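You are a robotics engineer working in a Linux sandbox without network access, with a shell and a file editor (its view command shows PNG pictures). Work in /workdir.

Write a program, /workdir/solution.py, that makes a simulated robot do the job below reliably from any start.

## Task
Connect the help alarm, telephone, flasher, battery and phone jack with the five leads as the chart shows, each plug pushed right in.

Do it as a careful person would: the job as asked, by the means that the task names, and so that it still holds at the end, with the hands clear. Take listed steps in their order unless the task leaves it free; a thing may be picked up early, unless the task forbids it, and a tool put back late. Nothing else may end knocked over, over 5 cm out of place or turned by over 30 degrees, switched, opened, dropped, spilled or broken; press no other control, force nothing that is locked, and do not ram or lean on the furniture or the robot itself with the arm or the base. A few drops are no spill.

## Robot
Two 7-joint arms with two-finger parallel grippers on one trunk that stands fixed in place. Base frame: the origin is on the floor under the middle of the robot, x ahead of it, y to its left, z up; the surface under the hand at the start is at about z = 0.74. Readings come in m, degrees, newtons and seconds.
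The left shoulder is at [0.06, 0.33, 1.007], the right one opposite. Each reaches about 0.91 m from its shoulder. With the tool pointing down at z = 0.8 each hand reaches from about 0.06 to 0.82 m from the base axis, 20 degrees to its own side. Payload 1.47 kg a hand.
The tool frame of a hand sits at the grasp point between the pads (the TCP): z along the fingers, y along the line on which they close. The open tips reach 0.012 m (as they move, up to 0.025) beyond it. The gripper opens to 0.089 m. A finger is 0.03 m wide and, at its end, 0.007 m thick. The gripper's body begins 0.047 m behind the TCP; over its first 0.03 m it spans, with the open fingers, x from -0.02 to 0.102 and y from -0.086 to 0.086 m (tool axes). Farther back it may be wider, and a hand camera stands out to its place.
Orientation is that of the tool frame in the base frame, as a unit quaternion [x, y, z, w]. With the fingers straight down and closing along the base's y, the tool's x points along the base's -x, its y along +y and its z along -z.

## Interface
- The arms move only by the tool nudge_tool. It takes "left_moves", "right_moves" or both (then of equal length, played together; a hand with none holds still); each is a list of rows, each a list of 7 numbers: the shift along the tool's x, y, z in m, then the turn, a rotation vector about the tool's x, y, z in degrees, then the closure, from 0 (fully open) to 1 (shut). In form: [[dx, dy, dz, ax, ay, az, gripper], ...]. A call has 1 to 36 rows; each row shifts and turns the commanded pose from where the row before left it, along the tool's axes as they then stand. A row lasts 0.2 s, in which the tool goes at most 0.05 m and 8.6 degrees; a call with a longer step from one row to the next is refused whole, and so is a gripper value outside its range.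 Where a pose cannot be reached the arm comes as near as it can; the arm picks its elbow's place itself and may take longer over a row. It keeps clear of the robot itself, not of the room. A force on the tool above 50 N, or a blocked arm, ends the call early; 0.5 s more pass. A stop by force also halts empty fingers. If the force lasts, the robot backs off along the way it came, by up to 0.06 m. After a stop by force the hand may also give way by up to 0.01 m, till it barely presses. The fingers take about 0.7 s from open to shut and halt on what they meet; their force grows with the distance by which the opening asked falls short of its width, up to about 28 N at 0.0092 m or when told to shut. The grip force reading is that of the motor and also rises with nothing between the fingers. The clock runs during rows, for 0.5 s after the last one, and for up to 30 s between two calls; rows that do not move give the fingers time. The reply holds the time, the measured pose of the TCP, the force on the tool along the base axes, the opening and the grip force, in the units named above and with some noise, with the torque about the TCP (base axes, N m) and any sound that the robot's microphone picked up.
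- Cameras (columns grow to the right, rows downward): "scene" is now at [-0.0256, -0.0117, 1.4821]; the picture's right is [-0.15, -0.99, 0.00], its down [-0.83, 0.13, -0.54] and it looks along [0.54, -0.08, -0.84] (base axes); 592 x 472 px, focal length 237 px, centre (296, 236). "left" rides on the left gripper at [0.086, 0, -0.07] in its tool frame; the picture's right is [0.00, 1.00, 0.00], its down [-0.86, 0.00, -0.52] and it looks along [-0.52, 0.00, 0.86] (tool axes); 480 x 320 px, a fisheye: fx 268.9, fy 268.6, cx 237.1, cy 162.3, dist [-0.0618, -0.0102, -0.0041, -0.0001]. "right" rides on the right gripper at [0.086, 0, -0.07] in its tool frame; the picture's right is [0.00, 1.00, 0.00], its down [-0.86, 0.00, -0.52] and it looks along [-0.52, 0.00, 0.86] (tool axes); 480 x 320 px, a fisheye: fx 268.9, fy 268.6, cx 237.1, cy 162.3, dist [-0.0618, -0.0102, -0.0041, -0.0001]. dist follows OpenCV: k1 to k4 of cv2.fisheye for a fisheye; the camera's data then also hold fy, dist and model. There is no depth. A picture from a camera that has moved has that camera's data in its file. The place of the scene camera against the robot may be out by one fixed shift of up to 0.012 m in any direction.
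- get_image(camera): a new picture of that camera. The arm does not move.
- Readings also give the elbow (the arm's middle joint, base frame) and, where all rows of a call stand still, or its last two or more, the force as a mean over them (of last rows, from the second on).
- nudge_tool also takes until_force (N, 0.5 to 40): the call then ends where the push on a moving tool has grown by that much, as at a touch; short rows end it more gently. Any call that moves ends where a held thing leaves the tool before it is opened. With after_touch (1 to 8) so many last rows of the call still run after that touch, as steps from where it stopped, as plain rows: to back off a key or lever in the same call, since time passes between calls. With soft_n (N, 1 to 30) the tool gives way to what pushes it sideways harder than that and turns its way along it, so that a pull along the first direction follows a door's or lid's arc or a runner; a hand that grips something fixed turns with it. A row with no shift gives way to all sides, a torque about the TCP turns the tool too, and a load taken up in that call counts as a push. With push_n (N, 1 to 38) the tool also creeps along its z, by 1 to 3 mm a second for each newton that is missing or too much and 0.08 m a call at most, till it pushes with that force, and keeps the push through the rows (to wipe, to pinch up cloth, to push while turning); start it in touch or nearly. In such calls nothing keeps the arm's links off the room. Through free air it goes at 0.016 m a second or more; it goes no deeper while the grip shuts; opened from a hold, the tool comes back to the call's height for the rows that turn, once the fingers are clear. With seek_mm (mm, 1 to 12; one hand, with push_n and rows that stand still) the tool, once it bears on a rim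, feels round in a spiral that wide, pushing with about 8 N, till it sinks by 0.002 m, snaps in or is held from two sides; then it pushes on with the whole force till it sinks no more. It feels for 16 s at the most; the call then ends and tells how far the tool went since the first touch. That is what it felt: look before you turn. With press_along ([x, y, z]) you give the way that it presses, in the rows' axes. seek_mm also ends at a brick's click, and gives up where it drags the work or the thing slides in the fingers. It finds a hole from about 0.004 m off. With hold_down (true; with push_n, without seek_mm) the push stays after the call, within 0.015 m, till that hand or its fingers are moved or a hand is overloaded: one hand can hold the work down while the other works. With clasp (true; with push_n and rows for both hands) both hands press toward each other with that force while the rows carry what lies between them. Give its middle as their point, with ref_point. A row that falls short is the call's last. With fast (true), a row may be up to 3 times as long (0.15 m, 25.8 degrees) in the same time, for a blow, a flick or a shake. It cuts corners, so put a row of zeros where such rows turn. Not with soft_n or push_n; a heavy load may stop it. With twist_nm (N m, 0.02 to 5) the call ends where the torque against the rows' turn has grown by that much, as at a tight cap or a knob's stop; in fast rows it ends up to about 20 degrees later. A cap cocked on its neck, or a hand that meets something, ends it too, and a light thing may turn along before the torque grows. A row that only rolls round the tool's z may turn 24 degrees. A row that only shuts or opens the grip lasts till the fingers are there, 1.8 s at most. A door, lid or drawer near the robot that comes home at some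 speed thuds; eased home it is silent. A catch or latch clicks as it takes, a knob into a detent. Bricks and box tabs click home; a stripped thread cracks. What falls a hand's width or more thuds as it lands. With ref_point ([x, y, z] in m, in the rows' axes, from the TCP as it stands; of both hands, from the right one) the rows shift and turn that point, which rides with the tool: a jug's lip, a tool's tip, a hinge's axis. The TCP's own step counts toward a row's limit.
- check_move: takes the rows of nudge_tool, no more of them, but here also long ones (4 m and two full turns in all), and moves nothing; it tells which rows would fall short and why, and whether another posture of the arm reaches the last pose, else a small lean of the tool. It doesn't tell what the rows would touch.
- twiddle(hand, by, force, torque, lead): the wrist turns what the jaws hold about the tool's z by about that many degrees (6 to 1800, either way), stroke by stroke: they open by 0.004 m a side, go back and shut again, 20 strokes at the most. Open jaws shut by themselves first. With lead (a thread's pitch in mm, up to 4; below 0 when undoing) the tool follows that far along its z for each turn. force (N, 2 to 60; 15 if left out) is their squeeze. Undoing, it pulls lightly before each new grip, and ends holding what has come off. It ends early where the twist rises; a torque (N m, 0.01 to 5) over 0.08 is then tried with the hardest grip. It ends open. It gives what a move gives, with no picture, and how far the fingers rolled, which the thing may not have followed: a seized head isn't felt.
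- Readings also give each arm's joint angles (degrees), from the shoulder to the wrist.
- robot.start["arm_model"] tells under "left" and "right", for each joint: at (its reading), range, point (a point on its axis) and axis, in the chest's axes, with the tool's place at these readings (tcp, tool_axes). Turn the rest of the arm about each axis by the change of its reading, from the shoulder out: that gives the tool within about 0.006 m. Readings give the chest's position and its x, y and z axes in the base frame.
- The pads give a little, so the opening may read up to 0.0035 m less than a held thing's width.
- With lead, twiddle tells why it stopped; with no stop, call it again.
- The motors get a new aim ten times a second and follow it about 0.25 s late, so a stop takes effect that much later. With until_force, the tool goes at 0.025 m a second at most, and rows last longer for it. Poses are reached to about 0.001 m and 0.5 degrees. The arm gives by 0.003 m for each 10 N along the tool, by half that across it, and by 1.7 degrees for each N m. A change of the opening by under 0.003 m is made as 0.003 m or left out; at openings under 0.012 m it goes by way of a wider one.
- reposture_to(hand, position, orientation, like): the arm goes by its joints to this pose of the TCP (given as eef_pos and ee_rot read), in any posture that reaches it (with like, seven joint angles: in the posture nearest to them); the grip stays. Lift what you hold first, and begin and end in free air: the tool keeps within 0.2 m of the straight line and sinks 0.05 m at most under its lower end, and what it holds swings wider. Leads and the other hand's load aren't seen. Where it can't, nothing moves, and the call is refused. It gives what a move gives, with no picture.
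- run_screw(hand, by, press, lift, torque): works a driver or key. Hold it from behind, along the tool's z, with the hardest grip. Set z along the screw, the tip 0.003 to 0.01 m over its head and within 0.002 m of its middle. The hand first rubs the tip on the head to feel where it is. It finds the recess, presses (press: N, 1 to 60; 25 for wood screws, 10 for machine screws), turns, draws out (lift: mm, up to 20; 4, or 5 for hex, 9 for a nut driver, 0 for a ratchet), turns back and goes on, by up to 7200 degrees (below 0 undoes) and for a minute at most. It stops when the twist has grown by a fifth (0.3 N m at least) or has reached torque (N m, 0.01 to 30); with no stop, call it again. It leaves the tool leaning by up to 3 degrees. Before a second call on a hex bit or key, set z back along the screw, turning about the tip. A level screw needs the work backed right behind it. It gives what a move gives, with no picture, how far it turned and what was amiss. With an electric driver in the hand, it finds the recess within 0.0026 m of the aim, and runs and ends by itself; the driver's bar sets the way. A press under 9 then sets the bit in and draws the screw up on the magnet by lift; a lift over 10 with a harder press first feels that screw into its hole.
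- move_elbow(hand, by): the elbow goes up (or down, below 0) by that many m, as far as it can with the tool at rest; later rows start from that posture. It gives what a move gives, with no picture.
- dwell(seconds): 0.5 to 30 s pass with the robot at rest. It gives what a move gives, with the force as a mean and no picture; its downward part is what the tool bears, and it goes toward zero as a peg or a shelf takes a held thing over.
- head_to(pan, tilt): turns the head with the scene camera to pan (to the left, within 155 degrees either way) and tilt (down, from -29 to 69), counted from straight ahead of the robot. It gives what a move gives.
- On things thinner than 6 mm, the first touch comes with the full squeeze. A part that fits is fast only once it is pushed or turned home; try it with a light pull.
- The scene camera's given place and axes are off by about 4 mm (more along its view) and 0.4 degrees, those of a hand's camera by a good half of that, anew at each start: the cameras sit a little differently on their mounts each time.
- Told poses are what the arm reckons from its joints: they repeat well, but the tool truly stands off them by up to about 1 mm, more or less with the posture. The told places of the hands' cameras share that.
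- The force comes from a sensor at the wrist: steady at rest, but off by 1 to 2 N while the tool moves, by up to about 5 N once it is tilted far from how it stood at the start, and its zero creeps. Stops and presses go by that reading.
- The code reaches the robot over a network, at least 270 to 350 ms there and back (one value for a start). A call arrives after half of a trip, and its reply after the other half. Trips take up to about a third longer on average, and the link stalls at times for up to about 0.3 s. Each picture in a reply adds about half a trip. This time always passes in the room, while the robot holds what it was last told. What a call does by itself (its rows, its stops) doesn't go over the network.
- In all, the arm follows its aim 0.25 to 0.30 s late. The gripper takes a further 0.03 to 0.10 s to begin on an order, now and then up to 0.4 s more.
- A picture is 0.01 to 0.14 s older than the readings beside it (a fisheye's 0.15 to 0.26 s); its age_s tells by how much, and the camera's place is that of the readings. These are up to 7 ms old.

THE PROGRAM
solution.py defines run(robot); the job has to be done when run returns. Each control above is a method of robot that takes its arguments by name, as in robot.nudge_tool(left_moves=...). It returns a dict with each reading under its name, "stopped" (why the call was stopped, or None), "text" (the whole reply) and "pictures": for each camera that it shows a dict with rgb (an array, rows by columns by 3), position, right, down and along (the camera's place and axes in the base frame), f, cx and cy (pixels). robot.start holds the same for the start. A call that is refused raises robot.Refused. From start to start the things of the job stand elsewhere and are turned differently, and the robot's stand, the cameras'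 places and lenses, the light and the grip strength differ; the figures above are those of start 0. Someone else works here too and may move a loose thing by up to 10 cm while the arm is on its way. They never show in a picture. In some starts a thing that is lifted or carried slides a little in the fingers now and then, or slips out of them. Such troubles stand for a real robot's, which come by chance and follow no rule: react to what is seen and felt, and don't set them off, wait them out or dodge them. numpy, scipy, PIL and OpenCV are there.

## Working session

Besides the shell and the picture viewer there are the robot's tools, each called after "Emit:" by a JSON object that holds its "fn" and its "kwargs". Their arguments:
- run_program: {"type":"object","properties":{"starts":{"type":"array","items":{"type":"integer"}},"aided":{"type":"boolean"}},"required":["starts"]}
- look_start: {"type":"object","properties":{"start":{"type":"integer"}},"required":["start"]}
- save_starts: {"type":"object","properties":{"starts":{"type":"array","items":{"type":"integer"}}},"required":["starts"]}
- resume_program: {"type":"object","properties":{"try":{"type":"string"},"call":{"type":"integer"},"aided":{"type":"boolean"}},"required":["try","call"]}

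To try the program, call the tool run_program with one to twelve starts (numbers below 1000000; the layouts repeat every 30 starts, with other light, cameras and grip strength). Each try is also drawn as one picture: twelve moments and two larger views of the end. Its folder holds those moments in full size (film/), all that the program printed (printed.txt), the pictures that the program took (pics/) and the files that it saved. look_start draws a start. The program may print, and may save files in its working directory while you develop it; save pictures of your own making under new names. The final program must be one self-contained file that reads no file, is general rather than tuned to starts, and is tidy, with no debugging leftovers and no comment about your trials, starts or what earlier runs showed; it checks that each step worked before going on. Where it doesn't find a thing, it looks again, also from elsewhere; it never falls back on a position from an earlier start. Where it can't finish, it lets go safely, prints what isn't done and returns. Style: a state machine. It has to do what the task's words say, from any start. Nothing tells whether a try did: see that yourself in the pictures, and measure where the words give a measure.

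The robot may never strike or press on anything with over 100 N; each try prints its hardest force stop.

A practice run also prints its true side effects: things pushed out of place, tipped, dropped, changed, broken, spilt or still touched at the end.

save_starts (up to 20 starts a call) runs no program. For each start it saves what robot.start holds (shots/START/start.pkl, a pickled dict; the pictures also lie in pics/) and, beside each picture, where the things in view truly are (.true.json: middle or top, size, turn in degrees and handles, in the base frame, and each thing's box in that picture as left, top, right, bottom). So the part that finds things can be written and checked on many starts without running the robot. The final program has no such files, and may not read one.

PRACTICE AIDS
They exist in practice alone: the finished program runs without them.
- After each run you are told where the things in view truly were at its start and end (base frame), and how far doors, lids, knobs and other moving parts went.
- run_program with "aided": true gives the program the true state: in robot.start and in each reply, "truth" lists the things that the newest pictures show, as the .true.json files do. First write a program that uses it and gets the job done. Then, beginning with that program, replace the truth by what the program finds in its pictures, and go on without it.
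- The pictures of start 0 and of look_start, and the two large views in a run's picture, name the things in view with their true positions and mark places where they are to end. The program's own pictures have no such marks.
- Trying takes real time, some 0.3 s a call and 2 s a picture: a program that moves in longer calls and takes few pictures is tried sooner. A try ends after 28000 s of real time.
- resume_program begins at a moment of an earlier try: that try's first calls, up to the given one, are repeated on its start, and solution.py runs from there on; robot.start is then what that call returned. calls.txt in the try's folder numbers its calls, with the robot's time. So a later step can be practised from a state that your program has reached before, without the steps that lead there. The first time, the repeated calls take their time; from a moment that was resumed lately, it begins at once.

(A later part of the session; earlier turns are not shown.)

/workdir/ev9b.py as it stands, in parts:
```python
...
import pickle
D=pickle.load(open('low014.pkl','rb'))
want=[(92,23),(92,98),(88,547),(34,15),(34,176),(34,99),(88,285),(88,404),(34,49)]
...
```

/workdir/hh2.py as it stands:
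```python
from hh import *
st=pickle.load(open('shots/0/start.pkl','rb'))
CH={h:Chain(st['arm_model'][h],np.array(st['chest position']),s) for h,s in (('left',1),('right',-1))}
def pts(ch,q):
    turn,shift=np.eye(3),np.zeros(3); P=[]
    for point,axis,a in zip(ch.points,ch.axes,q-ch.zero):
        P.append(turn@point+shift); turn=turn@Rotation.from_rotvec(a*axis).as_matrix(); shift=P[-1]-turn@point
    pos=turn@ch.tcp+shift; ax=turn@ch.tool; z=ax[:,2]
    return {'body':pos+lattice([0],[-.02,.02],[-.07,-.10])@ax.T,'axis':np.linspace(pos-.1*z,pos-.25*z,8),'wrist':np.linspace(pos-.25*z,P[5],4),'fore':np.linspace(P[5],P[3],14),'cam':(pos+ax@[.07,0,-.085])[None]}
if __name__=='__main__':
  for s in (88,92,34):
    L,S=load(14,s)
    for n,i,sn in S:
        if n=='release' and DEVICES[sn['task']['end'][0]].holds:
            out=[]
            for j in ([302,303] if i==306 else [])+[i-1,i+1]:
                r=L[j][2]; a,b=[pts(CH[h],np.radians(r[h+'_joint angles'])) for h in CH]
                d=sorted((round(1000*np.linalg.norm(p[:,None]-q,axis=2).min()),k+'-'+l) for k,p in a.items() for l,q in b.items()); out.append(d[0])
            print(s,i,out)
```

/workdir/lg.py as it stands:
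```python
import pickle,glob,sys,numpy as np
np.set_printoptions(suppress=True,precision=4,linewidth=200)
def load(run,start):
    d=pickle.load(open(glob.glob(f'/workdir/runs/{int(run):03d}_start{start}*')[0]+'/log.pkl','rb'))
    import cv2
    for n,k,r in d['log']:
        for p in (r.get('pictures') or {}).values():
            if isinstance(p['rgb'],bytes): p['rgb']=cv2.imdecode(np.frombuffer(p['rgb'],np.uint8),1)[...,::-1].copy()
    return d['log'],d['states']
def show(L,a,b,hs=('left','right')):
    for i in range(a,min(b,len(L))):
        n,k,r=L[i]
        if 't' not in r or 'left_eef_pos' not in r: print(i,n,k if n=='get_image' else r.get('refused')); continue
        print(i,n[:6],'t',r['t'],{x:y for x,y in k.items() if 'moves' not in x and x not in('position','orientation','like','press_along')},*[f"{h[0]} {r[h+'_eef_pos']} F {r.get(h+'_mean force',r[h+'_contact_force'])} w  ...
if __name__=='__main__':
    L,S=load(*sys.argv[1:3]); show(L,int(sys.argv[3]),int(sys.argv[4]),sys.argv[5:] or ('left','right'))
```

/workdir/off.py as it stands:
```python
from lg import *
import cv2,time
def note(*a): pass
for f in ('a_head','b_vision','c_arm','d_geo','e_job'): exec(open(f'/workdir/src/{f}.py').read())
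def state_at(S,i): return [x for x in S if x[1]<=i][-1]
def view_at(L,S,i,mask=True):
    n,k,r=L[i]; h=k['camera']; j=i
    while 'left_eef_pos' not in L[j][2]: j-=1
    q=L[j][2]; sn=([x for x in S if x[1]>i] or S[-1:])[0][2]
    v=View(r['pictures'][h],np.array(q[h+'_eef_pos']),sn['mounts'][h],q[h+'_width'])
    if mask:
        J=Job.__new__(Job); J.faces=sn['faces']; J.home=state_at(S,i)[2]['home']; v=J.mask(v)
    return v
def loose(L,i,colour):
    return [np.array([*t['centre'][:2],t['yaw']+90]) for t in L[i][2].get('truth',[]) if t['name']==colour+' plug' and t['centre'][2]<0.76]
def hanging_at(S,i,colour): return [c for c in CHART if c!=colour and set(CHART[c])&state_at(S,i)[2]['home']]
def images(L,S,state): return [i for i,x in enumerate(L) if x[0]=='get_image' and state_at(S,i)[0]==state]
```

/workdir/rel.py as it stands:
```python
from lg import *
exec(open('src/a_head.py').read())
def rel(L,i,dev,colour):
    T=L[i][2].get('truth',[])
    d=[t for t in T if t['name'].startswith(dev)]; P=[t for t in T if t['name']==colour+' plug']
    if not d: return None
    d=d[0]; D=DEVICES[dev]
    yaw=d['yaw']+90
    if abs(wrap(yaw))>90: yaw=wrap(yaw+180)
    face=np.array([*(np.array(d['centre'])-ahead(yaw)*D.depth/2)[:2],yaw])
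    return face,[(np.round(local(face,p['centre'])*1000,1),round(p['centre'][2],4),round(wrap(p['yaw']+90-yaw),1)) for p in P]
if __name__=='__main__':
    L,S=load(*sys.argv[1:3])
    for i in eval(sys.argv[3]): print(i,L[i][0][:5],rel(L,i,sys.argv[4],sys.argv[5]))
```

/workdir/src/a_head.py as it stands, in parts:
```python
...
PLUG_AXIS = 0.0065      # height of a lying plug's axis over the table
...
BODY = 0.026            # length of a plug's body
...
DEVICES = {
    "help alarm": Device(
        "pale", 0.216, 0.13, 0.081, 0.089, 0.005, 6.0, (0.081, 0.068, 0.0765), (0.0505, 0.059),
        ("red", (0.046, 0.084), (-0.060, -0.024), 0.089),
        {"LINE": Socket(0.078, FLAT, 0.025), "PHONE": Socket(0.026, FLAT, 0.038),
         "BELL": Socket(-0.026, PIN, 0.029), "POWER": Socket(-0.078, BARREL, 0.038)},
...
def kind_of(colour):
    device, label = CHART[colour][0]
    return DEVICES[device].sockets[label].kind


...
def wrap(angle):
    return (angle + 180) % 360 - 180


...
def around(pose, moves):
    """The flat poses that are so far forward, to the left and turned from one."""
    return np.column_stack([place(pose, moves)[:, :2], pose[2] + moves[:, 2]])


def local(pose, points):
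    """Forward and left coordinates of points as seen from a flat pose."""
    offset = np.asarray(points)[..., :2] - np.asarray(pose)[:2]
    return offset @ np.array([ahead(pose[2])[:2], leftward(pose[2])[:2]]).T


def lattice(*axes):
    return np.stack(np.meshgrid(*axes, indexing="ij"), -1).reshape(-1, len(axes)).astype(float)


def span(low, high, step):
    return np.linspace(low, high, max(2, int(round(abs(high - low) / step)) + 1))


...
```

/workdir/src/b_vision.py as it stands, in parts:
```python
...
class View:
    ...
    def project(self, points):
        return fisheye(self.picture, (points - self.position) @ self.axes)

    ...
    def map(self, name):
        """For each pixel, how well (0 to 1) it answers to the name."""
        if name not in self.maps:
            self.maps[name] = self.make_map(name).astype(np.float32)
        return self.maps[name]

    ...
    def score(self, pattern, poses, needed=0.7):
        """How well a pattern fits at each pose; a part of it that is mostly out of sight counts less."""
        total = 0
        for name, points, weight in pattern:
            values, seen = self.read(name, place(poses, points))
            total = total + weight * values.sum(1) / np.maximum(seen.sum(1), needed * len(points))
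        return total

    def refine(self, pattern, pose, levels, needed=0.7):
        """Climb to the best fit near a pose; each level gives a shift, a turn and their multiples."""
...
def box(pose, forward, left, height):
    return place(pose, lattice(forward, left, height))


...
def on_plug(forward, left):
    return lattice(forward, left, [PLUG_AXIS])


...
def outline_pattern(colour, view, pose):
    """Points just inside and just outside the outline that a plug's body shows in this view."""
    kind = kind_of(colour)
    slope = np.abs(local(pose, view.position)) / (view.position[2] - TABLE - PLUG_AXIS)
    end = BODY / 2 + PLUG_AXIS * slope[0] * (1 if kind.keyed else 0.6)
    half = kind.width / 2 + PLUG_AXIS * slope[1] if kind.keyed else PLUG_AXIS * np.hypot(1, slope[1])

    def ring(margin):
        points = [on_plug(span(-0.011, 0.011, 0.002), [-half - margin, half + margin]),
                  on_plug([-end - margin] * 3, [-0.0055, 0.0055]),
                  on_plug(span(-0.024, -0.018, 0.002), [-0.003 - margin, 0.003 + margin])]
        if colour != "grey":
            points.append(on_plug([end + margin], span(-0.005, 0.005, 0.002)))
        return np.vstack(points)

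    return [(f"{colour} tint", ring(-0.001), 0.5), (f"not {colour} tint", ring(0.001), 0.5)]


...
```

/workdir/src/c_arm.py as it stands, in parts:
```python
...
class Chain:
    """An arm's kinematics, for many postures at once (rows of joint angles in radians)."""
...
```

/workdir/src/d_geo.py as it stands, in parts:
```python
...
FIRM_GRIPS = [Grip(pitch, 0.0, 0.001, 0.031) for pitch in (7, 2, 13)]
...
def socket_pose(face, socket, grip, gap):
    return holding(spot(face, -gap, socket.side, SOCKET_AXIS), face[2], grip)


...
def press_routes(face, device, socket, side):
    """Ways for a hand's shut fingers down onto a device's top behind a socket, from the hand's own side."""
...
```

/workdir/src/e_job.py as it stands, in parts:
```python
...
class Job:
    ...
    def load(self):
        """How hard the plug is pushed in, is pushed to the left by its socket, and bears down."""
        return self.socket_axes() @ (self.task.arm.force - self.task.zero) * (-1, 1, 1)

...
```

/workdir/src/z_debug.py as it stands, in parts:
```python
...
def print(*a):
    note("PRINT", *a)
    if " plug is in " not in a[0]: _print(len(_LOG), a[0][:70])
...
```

View /workdir/v/a.png

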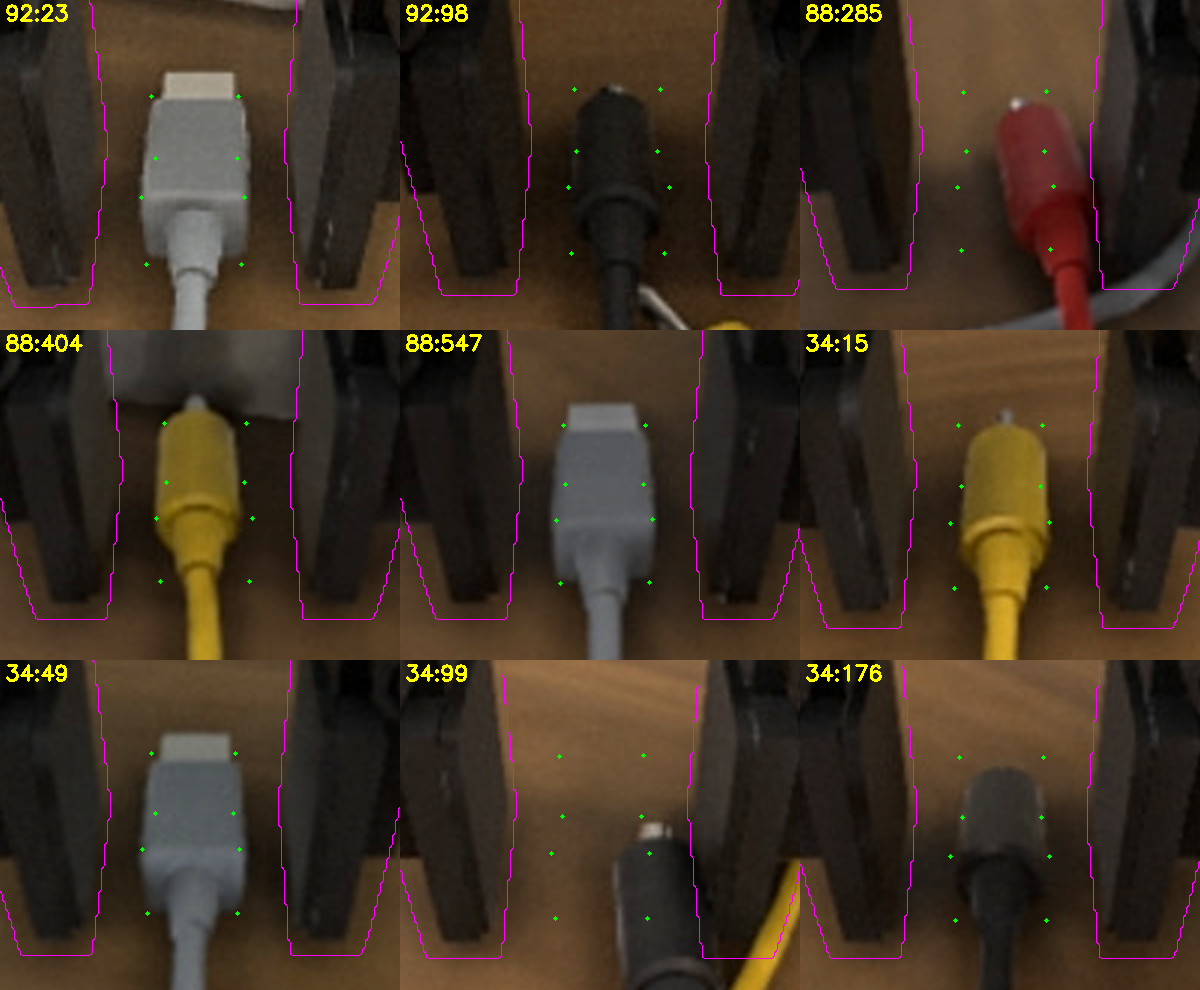

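```bash
cd /workdir; cat > ev9c.py <<'E'
from off import *
import pickle
D=pickle.load(open('low014.pkl','rb'))
def close_pattern(colour):
    kind, pattern = kind_of(colour), []
    for name, out in ((f"{colour} tint", -span(0.0005, 0.002, 0.00075)), (f"not {colour} tint", span(0.0005, 0.002, 0.00075))):
        flanks = on_plug(span(-0.010, 0.010, 0.005), np.outer([-1, 1], kind.width / 2 + out).ravel())
        heel = lattice(-BODY / 2 - 3 * out, [-0.0058, 0.0058], [0 if kind.keyed else 0.003])
        brow = lattice(BODY / 2 + 2.5 * out, [-0.002, 0, 0.002], [2 * PLUG_AXIS])
        if colour=='grey': brow = lattice(BODY / 2 + 2.5 * out, [-0.0066, 0.0066], [2 * PLUG_AXIS])
        pattern += [(name, flanks, 0.25), (name, heel, 0.125), (name, brow, 0.125)]
    return pattern
def sight(view,colour,plug):
    poses = around(plug, lattice(span(-0.030, 0.016, 0.002), span(-0.010, 0.010, 0.001), span(-16, 16, 8)))
    P=close_pattern(colour)
    return view.refine(P, poses[view.score(P, poses).argmax()], [(0.0006, 3, 2), (0.0003, 1.5, 2)])
E={}
for s,i,c,v,hold,T in D:
    p,sc=sight(v,c,hold); e=1000*(local(hold,p)-local(hold,T))
    E.setdefault(c,[]).append('%d:%d %.1f,%.1f,%d(%.2f)'%(s,i,e[0],e[1],wrap(p[2]-T[2]),sc))
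for c in E: print(c,' '.join(E[c]))
E
python ev9c.py
```

```text
grey 92:23 -1.3,0.3,0(0.87) 92:25 -0.8,0.6,0(0.87) 92:379 -0.3,0.2,-1(0.80) 88:16 0.2,-0.6,-2(0.80) 88:18 -0.7,-1.1,-2(0.81) 88:547 -0.4,-0.1,0(0.76) 34:49 -1.7,0.3,1(0.83) 34:51 -0.8,0.8,0(0.83) 34:498 -0.1,1.9,-2(0.82) 34:500 -0.6,1.3,0(0.83) 34:552 -1.6,0.7,1(0.84) 34:554 -2.4,0.9,1(0.84)
yellow 92:66 -1.8,-1.1,-2(0.85) 92:261 -1.8,-0.8,-1(0.83) 88:97 -2.8,-0.3,-1(0.87) 88:348 -0.9,0.4,0(0.75) 88:404 -2.5,-0.6,0(0.86) 34:15 -2.2,-0.5,-2(0.86) 34:17 -1.5,0.4,0(0.85) 34:289 14.4,-3.0,7(0.68) 34:351 -1.4,-1.3,0(0.81)
black 92:98 4.3,0.5,1(0.89) 92:132 3.4,0.3,-2(0.84) 88:129 3.3,0.9,3(0.86) 88:152 2.5,-0.5,1(0.86) 88:175 2.7,-0.0,0(0.85) 88:197 1.7,0.2,10(0.78) 88:239 2.9,0.3,0(0.88) 34:99 3.1,0.9,0(0.91) 34:176 1.3,-0.6,5(0.79) 34:178 3.1,0.7,-5(0.77) 34:251 3.6,0.3,0(0.90) 34:253 4.4,-0.2,1(0.89)
red 92:173 -0.2,-1.0,1(0.89) 92:216 0.0,-0.4,0(0.77) 88:53 0.5,-0.6,-1(0.88) 88:285 -0.9,0.4,1(0.83) 34:133 1.0,-0.1,-1(0.89) 34:309 -0.2,0.2,2(0.80)
blue 92:304 0.6,0.0,0(0.86) 92:347 -0.3,-0.0,0(0.86) 88:447 -0.4,-1.4,0(0.86) 88:449 -0.6,-1.6,1(0.86) 88:492 -1.3,0.2,0(0.84) 88:494 -1.2,0.1,0(0.83) 88:496 -1.0,0.2,0(0.84) 88:515 -1.0,0.0,1(0.83) 88:517 -0.7,0.3,0(0.84) 34:395 -1.0,1.0,2(0.83) 34:439 -1.3,1.3,0(0.85) 34:441 -0.7,1.1,0(0.86)
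```

```bash
cd /workdir; sed -e 's/(name, heel, 0.125), (name, brow, 0.125)/(name, heel, 0.08), (name, brow, 0.17)/' ev9c.py > ev9d.py; python ev9d.py; python - <<'E'
from off import *
import pickle
D=pickle.load(open('low014.pkl','rb'))
ims=[]
for s,i,c,v,hold,T in D:
    if (s,i) in [(92,98),(34,176),(34,251),(88,97),(92,23),(88,547)]:
        o=[]
        for im in (v.picture['rgb'][...,::-1],np.dstack([v.map(c+' tint')*255]*3).astype(np.uint8),np.dstack([v.map(c)*255]*3).astype(np.uint8)):
            im=cv2.resize(im,None,fx=3,fy=3,interpolation=cv2.INTER_CUBIC)
            for p in v.project(box(T,[-.013,.013],[-.007,.007],[0,.013])): cv2.circle(im,tuple(((p+.5)*3).astype(int)),2,(0,255,0),-1)
            o.append(im[520:520+300,720-100:720+100][::-1,::-1])
        ims.append(np.vstack(o))
cv2.imwrite('v/a.png',np.hstack(ims))
E
```

```text
grey 92:23 -1.9,0.3,0(0.87) 92:25 -1.1,0.6,0(0.87) 92:379 -0.6,0.2,-1(0.79) 88:16 -1.2,-0.9,0(0.79) 88:18 -2.5,-1.4,-1(0.80) 88:547 -1.0,-0.1,0(0.74) 34:49 -2.2,0.6,0(0.83) 34:51 -2.8,0.8,0(0.81) 34:498 -0.4,1.9,-2(0.81) 34:500 -0.9,1.3,0(0.82) 34:552 -2.5,0.7,1(0.84) 34:554 -2.9,0.9,1(0.84)
yellow 92:66 -2.6,-1.1,-2(0.85) 92:261 -2.1,-0.8,-1(0.83) 88:97 -3.3,-0.2,-1(0.86) 88:348 -3.2,0.2,-2(0.74) 88:404 -3.1,-0.6,0(0.86) 34:15 -2.7,-0.7,-4(0.86) 34:17 -1.8,-0.2,-4(0.85) 34:289 14.4,-3.0,7(0.67) 34:351 -1.7,-1.2,0(0.80)
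black 92:98 4.0,0.5,1(0.88) 92:132 3.4,0.3,-2(0.84) 88:129 1.6,0.7,5(0.85) 88:152 2.3,-0.5,0(0.86) 88:175 1.5,-0.0,0(0.85) 88:197 -0.3,0.2,6(0.81) 88:239 2.9,0.3,0(0.88) 34:99 2.8,1.1,0(0.91) 34:176 0.6,-0.6,5(0.81) 34:178 0.9,-0.7,5(0.79) 34:251 3.4,0.3,0(0.90) 34:253 3.9,-0.2,1(0.91)
red 92:173 -0.3,-1.0,1(0.89) 92:216 -0.9,-0.7,0(0.78) 88:53 0.2,-0.6,-1(0.88) 88:285 -1.6,0.6,1(0.82) 34:133 0.2,-0.1,-1(0.89) 34:309 -0.4,0.1,2(0.79)
blue 92:304 -0.3,0.0,0(0.83) 92:347 -0.9,-0.0,0(0.84) 88:447 -1.2,-1.4,0(0.85) 88:449 -1.4,-1.6,0(0.84) 88:492 -1.6,0.2,0(0.82) 88:494 -1.2,0.1,0(0.81) 88:496 -1.5,0.2,0(0.82) 88:515 -1.6,0.0,0(0.81) 88:517 -1.3,0.3,0(0.82) 34:395 -1.3,1.0,2(0.81) 34:439 -1.3,1.3,0(0.82) 34:441 -1.3,1.1,0(0.84)
```

View /workdir/v/a.png

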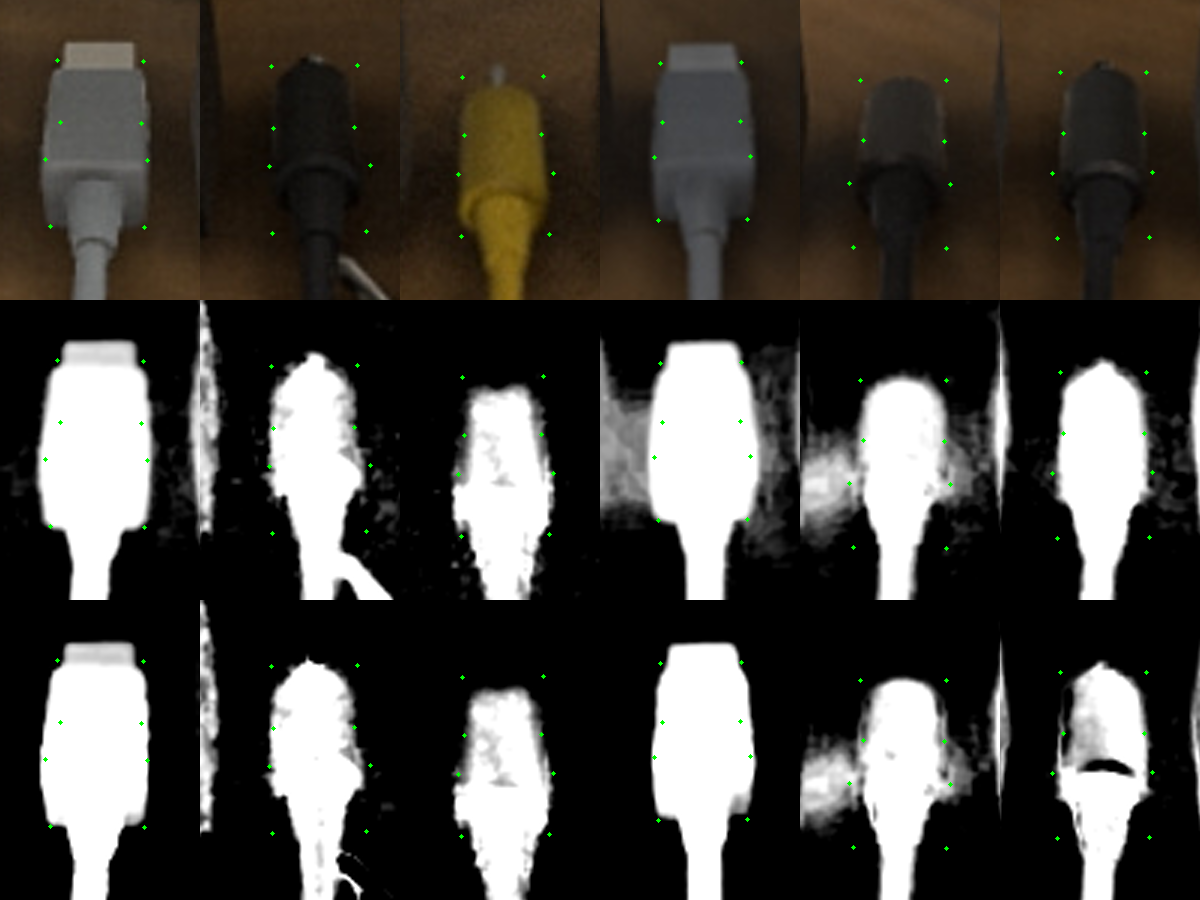

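```bash
cd /workdir; python nt.py 14 88 345 398; python rel.py 14 88 'range(366,392)' 'help alarm' yellow | cut -c1-200 | grep -v None; python nt.py 14 34 176 232;  python rel.py 14 34 'range(190,240)' battery black | grep -v None | cut -c1-200
```

```text
  346 hover [ 0.0004  0.0014 -3.3   ]
  346 landings [0 0 0 0 0 0 0 0 0 0 0 0 0]
LAND call 346 t 773 real 2093
  348 land [7 0.0000 0.0010 0.0310] -0.0000
  349 centre [-3.5     1.2917] 4.75 0.73 0.83
  350 grip 0.0129 -0.0000
  354 align [ 0.002 -0.001  0.   ] 0.85 [0 0.0000]
HOLD call 354 t 793 real 2172
  357 hold [ 0.5  -0.15  4.03] [ 0.6399 -0.1147  0.3883] [-0.5  0.2 -4.3]
  358 hold [ 5.62  3.18 13.27] [-1.8601 -1.3147  0.2883] [ -4.5796  -1.3717 -17.2317]
  359 hold [ 6.71  3.89 17.35] [-2.0601 -1.4147  0.1883] [ -6.2315  -1.8322 -22.5421]
  360 hold [ 4.81  3.1  20.16] [-2.0601 -1.4147  0.1883] [ -6.4934  -1.6788 -24.9981]
  361 align [-0.0002  0.0001  0.    ] 0.86 [0 0.0000]
    push -2.6:-0,-0,-0 | 1.9:-0,-0,-0 | 2.7:2,0,1 | 2.8:5,2,2 | 3.0:9,4,3 | 6.1:8,2,3 | 6.5:11,3,3 | 6.9:14,4,3 | 7.4:20,6,4 | 7.6:23,5,3
REGRIP call 372 t 828 real 2293
    push 7.8:26,6,3 | 10.8:0,1,0 | 11.4:6,4,2 | 12.1:8,4,3 | 13.0:11,4,2
  380 ! nudge_tool stopped in row 3 (left hand): the held thing left the tool; the commanded pose is now the measured one None
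REGRIP call 380 t 842 real 2349
    push 23.5:8,3,4
  383 PRINT REGRIP: the fingers do not hold the yellow plug alone (0.0000 m)
RECOVER call 383 t 846 real 2363
SURVEY call 387 t 854 real 2376
  396 order [[yellow hel 0.29] [blue hel 0.32] [grey pho 1.62] [blue tel 2.48]]
HOVER call 396 t 867 real 2401 yellow [help alarm BELL] left [ 0.6865 -0.0005 29.2   ] None [7 0.0000 0.0010 0.0310] 0.0000 [  31.   54.   -2.   36.   -4.   86. -121.]
366 nudge (array([ 0.7045,  0.0448, 19.    ]), [(array([-21.3, -26.3]), 0.78, 3.0), (array([ -62.1, -320. ]), 0.776, -7.0)])
367 nudge (array([ 0.7045,  0.0448, 19.    ]), [(array([-21.3, -26.3]), 0.78, 3.0), (array([ -62.1, -320. ]), 0.776, -7.0)])
368 nudge (array([ 0.7045,  0.0448, 19.    ]), [(array([-20.3, -26.7]), 0.78, 3.0), (array([ -62.1, -320. ]), 0.776, -7.0)])
369 nudge (array([ 0.7045,  0.0448, 19.    ]), [(array([-20.3, -26.7]), 0.78, 3.0), (array([ -62.1, -320. ]), 0.776, -7.0)])
370 nudge (array([ 0.7045,  0.0448, 19.    ]), [(array([-20.3, -26.7]), 0.781, 3.0), (array([ -62.1, -320. ]), 0.776, -7.0)])
371 nudge (array([ 0.7045,  0.0448, 19.    ]), [(array([-20.3, -26.7]), 0.781, 3.0), (array([ -62.1, -320. ]), 0.776, -7.0)])
372 nudge (array([ 0.7045,  0.0448, 19.    ]), [(array([-20.3, -26.7]), 0.78, 3.0), (array([ -62.1, -320. ]), 0.776, -7.0)])
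373 nudge (array([ 0.7045,  0.0448, 19.    ]), [(array([-21.6, -27.3]), 0.774, 1.0), (array([ -62.1, -320. ]), 0.776, -7.0)])
374 nudge (array([ 0.7045,  0.0448, 19.    ]), [(array([-22.5, -27. ]), 0.774, 1.0), (array([ -62.1, -320. ]), 0.776, -7.0)])
375 nudge (array([ 0.7045,  0.0448, 19.    ]), [(array([-22.2, -26. ]), 0.774, 0.0), (array([ -62.1, -320. ]), 0.776, -7.0)])
376 nudge (array([ 0.7045,  0.0448, 19.    ]), [(array([-22.2, -26. ]), 0.774, 0.0), (array([ -62.1, -320. ]), 0.776, -7.0)])
377 nudge (array([ 0.7045,  0.0448, 19.    ]), [(array([-21.3, -26.3]), 0.774, 0.0), (array([ -62.1, -320. ]), 0.776, -7.0)])
378 nudge (array([ 0.7045,  0.0448, 19.    ]), [(array([-20.3, -26.7]), 0.774, 0.0), (array([ -62.1, -320. ]), 0.776, -7.0)])
379 nudge (array([ 0.7045,  0.0448, 19.    ]), [(array([-25.2, -34.5]), 0.747, 13.0), (array([ -62.1, -320. ]), 0.776, -7.0)])
380 nudge (array([ 0.7045,  0.0448, 19.    ]), [(array([-26.1, -34.2]), 0.747, 13.0), (array([ -62.1, -320. ]), 0.776, -7.0)])
381 nudge (array([ 0.7045,  0.0448, 19.    ]), [(array([-26.1, -34.2]), 0.747, 13.0), (array([ -62.1, -320. ]), 0.776, -7.0)])
382 nudge (array([ 0.7045,  0.0448, 19.    ]), [(array([-26.1, -34.2]), 0.747, 13.0), (array([ -62.1, -320. ]), 0.776, -7.0)])
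383 nudge (array([ 0.7045,  0.0448, 19.    ]), [(array([-26.1, -34.2]), 0.747, 13.0), (array([ -62.1, -320. ]), 0.776, -7.0)])
384 nudge (array([ 0.7045,  0.0448, 19.    ]), [(array([-26.1, -34.2]), 0.747, 13.0), (array([ -62.1, -320. ]), 0.776, -7.0)])
385 nudge (array([ 0.7045,  0.0448, 19.    ]), [(array([-26.1, -34.2]), 0.747, 13.0), (array([ -62.1, -320. ]), 0.776, -7.0)])
386 nudge (array([ 0.7045,  0.0448, 19.    ]), [(array([-26.1, -34.2]), 0.747, 13.0), (array([ -62.1, -320. ]), 0.776, -7.0)])
  176 land [7 0.0000 0.0010 0.0310] 0.0007
  177 centre [ 3.5 -0.5] 0.0000 0.76 1.00
  179 centre [ 0.5 -0.5] -2.40 0.75 1.00
  180 grip 0.0129 0.0006
  184 align [ 0.002  -0.0001  0.    ] 1.51 [0 0.0000]
HOLD call 184 t 390 real 1009
  187 hold [-1.59  1.02  3.49] [-0.0306 -0.132  -1.3117] [-0.3  0.1 -2.9]
  188 hold [ 4.35 -4.45 11.7 ] [-2.8306  2.068  -1.5117] [ -4.0108   2.5105 -16.5577]
  189 hold [ 6.84 -5.76 15.95] [-3.4306  2.468  -1.7117] [ -5.5123   3.0406 -22.6304]
  190 hold [ 5.27 -4.94 18.62] [-3.5306  2.568  -1.7117] [ -5.5766   2.4531 -25.398 ]
  191 hold [ 2.72 -2.13 20.96] [-3.5306  2.568  -1.7117] [ -5.714    1.8557 -27.0023]
  192 align [-0.0001 -0.0001  0.    ] 1.42 [0 0.0000]
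    push -2.7:0,0,-0 | 2.1:0,-0,0 | 3.5:0,-0,0 | 6.4:0,-0,0 | 9.2:2,-2,2 | 10.6:6,-3,2 | 11.0:10,-2,2 | 12.1:15,-3,3 | 12.9:20,-4,3 | 13.3:24,-4,3
REGRIP call 203 t 423 real 1121
    push 14.4:28,-4,3 | 7.3:0,-1,0 | 7.5:6,-3,2 | 8.4:11,-3,3 | 8.6:16,-4,4 | 8.8:22,-5,5 | 9.0:26,-5,4 | 9.2:31,-5,4 | 11.7:30,-4,2 | 11.8:31,-2,0 | 15.0:29,-2,-0 | 17.3:34,-2,1
REGRIP call 218 t 447 real 1199
    push 17.4:36,-3,2 | 6.5:-0,0,0 | 6.6:8,-2,4 | 7.7:12,-3,4 | 7.9:16,-3,4 | 8.1:22,-5,5 | 8.3:28,-5,5 | 8.5:32,-5,5 | 8.7:35,-5,4
REGRIP call 230 t 466 real 1259
    push 8.8:38,-4,4
```

```bash
cd /workdir; cat hh.py | head -30; python hh2.py; python - <<'E'
from off import *
def pts(p):
    return p.position+np.vstack([lattice([0],[-.02,.02],[-.07,-.10]),lattice([0],[0],span(-.25,-.1,.01))])@p.axes.T
face=np.array([0.6,0,0.])
for name in ('help alarm','battery'):
  for lab,so in DEVICES[name].sockets.items():
    for side in (1,-1):
        a=socket_pose(face,so,FIRM_GRIPS[0],0)
        o=[]
        for r in press_routes(face,DEVICES[name],so,side):
            o.append(round(1000*np.linalg.norm(pts(a)[:,None]-pts(r[2]),axis=2).min()))
        print(name,lab,side,o)
E
```

```text
from off import *
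def hp(r,h): return Pose(np.array(r[h+'_eef_pos']),Rotation.from_quat(r[h+'_ee_rot']).as_matrix())
if __name__=='__main__':
  for run,s in [a.split(':') for a in sys.argv[1:]]:
    L,S=load(run,s)
    for n,i,sn in S:
        if n=='release' and DEVICES[sn['task']['end'][0]].holds:
            t=sn['task']; r=L[i-1][2]; h=t['arm']; o='left' if h=='right' else 'right'; f=sn['faces'][t['end'][0]]
            a,b=hp(r,h),hp(r,o); ax=np.array([ahead(f[2]),leftward(f[2]),UP]); z=ax@b.axes[:,2]
            print(s,i,t['end'][1],h,'helper at',(1000*ax@(b.position-a.position)).round(),'turn %.0f lean %.0f'%(np.degrees(np.arctan2(z[1],z[0])),np.degrees(np.arccos(-z[2]))),'pitch',t['grip'][0],'face',f.round(2),'elb',(100*ax@(r[o+'_elbow']-a.position)).round(),(100*ax@(r[h+'_elbow']-a.position)).round())
88 36 [(326, 'wrist-body'), (321, 'cam-body')]
88 78 [(95, 'body-body'), (95, 'body-body')]
88 264 [(125, 'body-body'), (126, 'body-body')]
88 306 [(79, 'body-body'), (77, 'body-body'), (78, 'body-body'), (70, 'body-body')]
88 427 [(102, 'body-body'), (105, 'body-body')]
88 473 [(80, 'body-body'), (72, 'body-body')]
92 47 [(101, 'body-body'), (92, 'body-body')]
92 154 [(109, 'body-body'), (101, 'body-body')]
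92 196 [(107, 'body-body'), (96, 'body-body')]
92 239 [(98, 'fore-axis'), (95, 'fore-axis')]
92 284 [(107, 'body-body'), (104, 'body-body')]
92 328 [(103, 'body-body'), (98, 'body-body')]
34 79 [(95, 'body-body'), (88, 'body-body')]
34 157 [(95, 'body-body'), (93, 'body-body')]
34 231 [(80, 'body-body'), (81, 'body-body')]
34 331 [(103, 'body-body'), (94, 'body-body')]
34 375 [(119, 'body-body'), (115, 'body-body')]
34 420 [(100, 'body-body'), (95, 'body-body')]
help alarm LINE 1 [100, 95, 95, 97, 88, 84, 91, 76, 64]
help alarm LINE -1 [100, 93, 90, 95, 84, 77, 88, 73, 58, 106, 106, 109, 101, 97, 97, 96, 87, 82]
help alarm PHONE 1 [102, 100, 101, 98, 91, 89, 94, 80, 72, 102, 94, 88, 96, 84, 73, 90, 74, 57]
help alarm PHONE -1 [106, 104, 105, 101, 95, 93, 98, 84, 76, 99, 92, 86, 93, 82, 71, 87, 71, 54]
help alarm BELL 1 [108, 107, 109, 103, 98, 98, 99, 88, 82, 124, 129, 135, 118, 119, 123, 111, 108, 108]
help alarm BELL -1 [122, 125, 130, 117, 116, 118, 111, 105, 103]
help alarm POWER 1 [107, 100, 97, 102, 91, 83, 95, 80, 65, 133, 138, 146, 127, 129, 134, 120, 117, 118]
help alarm POWER -1 [107, 102, 101, 104, 94, 89, 97, 82, 70]
battery 12 V 1 [111, 103, 99, 105, 95, 86, 99, 84, 68]
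battery 12 V -1 [111, 106, 105, 108, 99, 93, 101, 87, 75, 122, 122, 126, 116, 114, 114, 111, 103, 99]
battery 5 V 1 [111, 106, 105, 108, 99, 93, 101, 87, 75, 122, 122, 126, 116, 114, 114, 111, 103, 99]
battery 5 V -1 [111, 103, 99, 105, 95, 86, 99, 84, 68]
```

```bash
cd /workdir; python nt.py 14 88 19 36 | cut -c1-260; python - <<'E'
from off import *
L,S=load(14,88)
for i in range(22,28):
    n,k,r=L[i]
    if n=='reposture_to': print(i,{a:np.round(b,2).tolist() if a!='hand' else b for a,b in k.items()},r.get('refused'))
    elif 'left_eef_pos' in r: print(i,r['left_eef_pos'],r['left_elbow'],r['right_eef_pos'],r['right_joint angles'])
st=L[0][2]; ch=Chain(st['arm_model']['left'],np.array(st['chest position']),1)
print((ch.points-ch.tcp)@ch.tool)
import glob
for f in sorted(glob.glob('runs/*/notes.txt')):
    for l in open(f):
        if '! refused' in l: print(f,l[:120].strip())
E
```

```text
  19 centre [-2.1136  0.25  ] -3.14 0.76 1.00
  20 grip 0.0153 0.0011
  24 align [0.0017 0.0002 0.    ] 0.88 [0 0.0000]
HOLD call 24 t 48 real 121
  25 ! refused reposture_to it found no way there; nothing moved
  25 ! hold failed
  25 PRINT HOLD: the right hand found no hold on the help alarm
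  26 align [-0.  0.  0.] 0.87 [0 0.0000]
    push -3.0:0,1,0 | 0.4:4,2,2 | 1.4:5,1,2 | 1.9:6,1,2 | 4.6:6,1,0 | 5.5:11,3,4 | 6.8:16,6,9 | 11.3:15,4,11* | 11.7:20,6,13*
22 [0.6272, 0.107, 0.7982] [0.2559, 0.252, 1.2171] [0.4599, -0.1903, 1.0] [75.7, -16.8, -51.0, 122.0, -14.1, 69.1, -148.9]
24 {'hand': 'right', 'position': [0.72, 0.07, 0.97], 'orientation': [0.77, 0.46, 0.38, -0.22], 'like': [-13.9, 55.81, 58.41, 83.48, -23.72, 18.63, -30.56]} it found no way there; nothing moved
26 [0.6447, 0.1126, 0.7989] [0.265, 0.2551, 1.2091] [0.46, -0.1903, 1.0] [75.7, -16.8, -51.0, 122.0, -14.1, 69.1, -148.9]
27 [0.6481, 0.1131, 0.7987] [0.2681, 0.254, 1.2061] [0.4598, -0.1902, 1.0001] [75.7, -16.8, -51.0, 122.0, -14.1, 69.1, -148.9]
[[ 0.3807  0.1894  0.0325]
 [ 0.3807  0.1894  0.0325]
 [ 0.4147  0.2384 -0.2543]
 [ 0.3693  0.2137 -0.264 ]
 [ 0.0651  0.0392 -0.2468]
 [ 0.0651  0.0392 -0.2468]
 [-0.0001 -0.     -0.1498]]
runs/014_start88/notes.txt 25 ! refused reposture_to it found no way there; nothing moved
```

```bash
cd /workdir; python nt.py 14 88 112 245 | grep -v 'hold \|align' | cut -c1-210; cat st12.py
```

```text
    push 15.4:22,-0,3*
  115 PRINT the yellow plug is in BELL of the flasher
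SURVEY call 115 t 225 real 540
  123 order [[black fla 0.84] [red hel 1.86] [grey pho 1.91] [black bat 2.01] [blue hel 2.17] [yellow hel 2.41] [blue tel 2.74]]
HOVER call 123 t 234 real 565 black [flasher POWER] right [ 0.6311 -0.0856  0.7   ] [ 0.6673 -0.1909 12.96  ] [7 0.0000 0.0010 0.0310] 0.50 [ -22.   41.   67.   86.  -43.   74. -133.]
  127 hover [0.002  0.0011 2.8   ]
  127 landings [0 0 0 0 0 0 0 0 0 0 0 0 0]
LAND call 127 t 252 real 584
  129 land [7 0.0000 0.0010 0.0310] 0.0003
  130 centre [-1.  0.] 0.0000 0.81 1.00
  131 grip 0.0129 0.0003
LAY call 133 t 272 real 658
SURVEY call 137 t 282 real 690
  145 order [[black fla 0.72] [red hel 1.01] [black bat 1.70] [yellow hel 1.71] [blue hel 2.11] [grey pho 2.21] [blue tel 2.73]]
HOVER call 145 t 291 real 713 black [flasher POWER] right [  0.6679  -0.1888 -24.5   ] [ 0.5414 -0.1788 40.96  ] [7 0.0000 0.0010 0.0310] 1.44 [ -34.   61.   90.   81.  -68.   92. -109.]
  149 hover [ 0.0042 -0.0013  2.9   ]
  149 landings [0 0 0 0 0 0 0 0 0 0 0 0 0]
LAND call 149 t 305 real 730
  151 land [7 0.0070 0.0010 0.0310] 0.0001
  153 centre [-0.9167  0.4583] 0.0000 0.80 0.99
  154 grip 0.0129 0.0008
LAY call 156 t 327 real 798
SURVEY call 160 t 336 real 847
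  167 order [[black fla 0.78] [red hel 1.06] [black bat 1.75] [yellow hel 1.78] [grey pho 2.07] [blue hel 2.21] [blue tel 2.73]]
HOVER call 167 t 344 real 868 black [flasher POWER] right [ 0.5709 -0.2051  2.3   ] [ 0.6673 -0.1909 12.96  ] [7 0.0000 0.0010 0.0310] 0.50 [ -61.   29.   87.  112.  -35.   64. -144.]
  171 hover [-0.0007 -0.0002 -0.5   ]
  171 landings [200 263 129 310 342 346 60 336 316 31 186 0 61]
LAND call 171 t 358 real 885
  173 land [7 0.0540 0.0010 0.0000] -0.0005
  176 centre [ 1.6364 -0.    ] 0.0000 0.81 1.00
  177 grip 0.0129 0.0004
LAY call 179 t 387 real 977
SURVEY call 183 t 396 real 1010
  191 order [[black fla 0.75] [red hel 1.04] [yellow hel 1.76] [grey pho 2.03] [blue hel 2.11] [blue tel 2.73] [black bat 2.93]]
HOVER call 191 t 405 real 1031 black [flasher POWER] right [ 0.6713 -0.1769 39.2   ] None [2 0.0000 0.0010 0.0310] 0.47 [ 48.  40. -53.  75.  33.  78. 137.]
  195 hover [-0.0027 -0.001  -7.3   ]
  195 landings [0 0 0 0 0 0 0 3 9 15 9 0 58]
LAND call 195 t 424 real 1056
  197 land [2 0.0000 0.0010 0.0310] -0.0006
  198 centre [ 0.1364 -0.6364] -1.36 0.78 0.99
  199 grip 0.0129 -0.0006
    push -3.5:0,0,0 | 2.1:-0,0,0 | 4.2:-0,0,0 | 5.8:6,2,2 | 7.3:10,2,4 | 7.6:17,3,5 | 7.8:23,4,6
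REGRIP call 211 t 461 real 1215
    push 8.0:32,5,9 | 7.0:0,-0,-0 | 8.0:6,2,2 | 9.3:10,3,2 | 10.6:15,3,3 | 14.2:13,2,1* | 15.0:19,3,2* | 15.2:27,4,4*
  224 PRINT the black plug is in POWER of the flasher
SURVEY call 224 t 483 real 1272
  232 order [[black bat 0.44] [blue hel 0.48] [red hel 0.89] [grey pho 1.62] [yellow hel 1.75] [blue tel 2.46]]
HOVER call 232 t 497 real 1299 black [battery 5 V] right [ 0.6347 -0.0067 58.3   ] None [7 0.0000 0.0010 0.0310] 0.98 [ 58.  40. -46.  73.  33.  74. 133.]
  237 hover [0.0009 0.0001 1.7   ]
  237 landings [0 0 0 0 0 0 0 0 0 0 0 0 0]
LAND call 237 t 516 real 1321
  239 land [7 0.0000 0.0010 0.0310] 0.0001
  240 centre [ 2.2143 -0.1429] -1.29 0.81 0.97
  241 grip 0.0129 0.0001
HOLD call 245 t 539 real 1401
from st10 import *
import off, types
for s in (31,32,33,34,35,36,41,49,51,56,57,58):
    L=pickle.load(open(f'runs/009_start{s}/log.pkl','rb')); V=[]
    for n,k,r in L:
        if 'left_eef_pos' in r: last=r
        if n=='get_image' and k['camera']!='scene': h=k['camera']; V.append(View(r['pictures'][h],np.array(last[h+'_eef_pos']),CAMERA_PLACE,0.089))
    J=Job(types.SimpleNamespace(start=L[0][2])); t0=time.time()
    vp=lambda: ''.join('%d'%min(9,c) if c<99 else '-' for f,sd,h in VIEWPOINTS for a in J.rig.arms for c in [a.chain.plan([tool_pose(spot(J.row,f,a.side*sd,h),J.row[2],p) for p in (20,0)])[1]])
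    v0=vp(); J.faces=F[s]; J.row=J.rig.left.chain.row=J.rig.right.chain.row=row_of(J.faces); J.views=V; J.plugs=plugs_of(s); out=[]
    while len(J.home)<10:
        st=J.choose(); t=J.task
        if st!=State.HOVER: out.append('FAIL'); break
        out.append({'black':'k'}.get(t.colour,t.colour[0])+t.end[1][:2]+':'+t.arm.name[0].upper()+('' if t.grip==FIRM_GRIPS[0] else '(%d,%d)'%(t.grip.pitch,t.grip.along*1000))+('' if t.rest is None else '>')+('!' if t.device.holds and not J.able.get(t.end) else ''))
        J.home.add(t.end); J.plugs[t.colour]=[p for p in J.plugs[t.colour] if p is not t.plug]
    print(s%30,v0 if s==31 else '',vp(),' '.join(out),''.join(e[1][:2]+''.join(a.name[0] for a in v)+' ' for e,v in J.able.items() if len(v)==1),'%.0fs'%(time.time()-t0))
```

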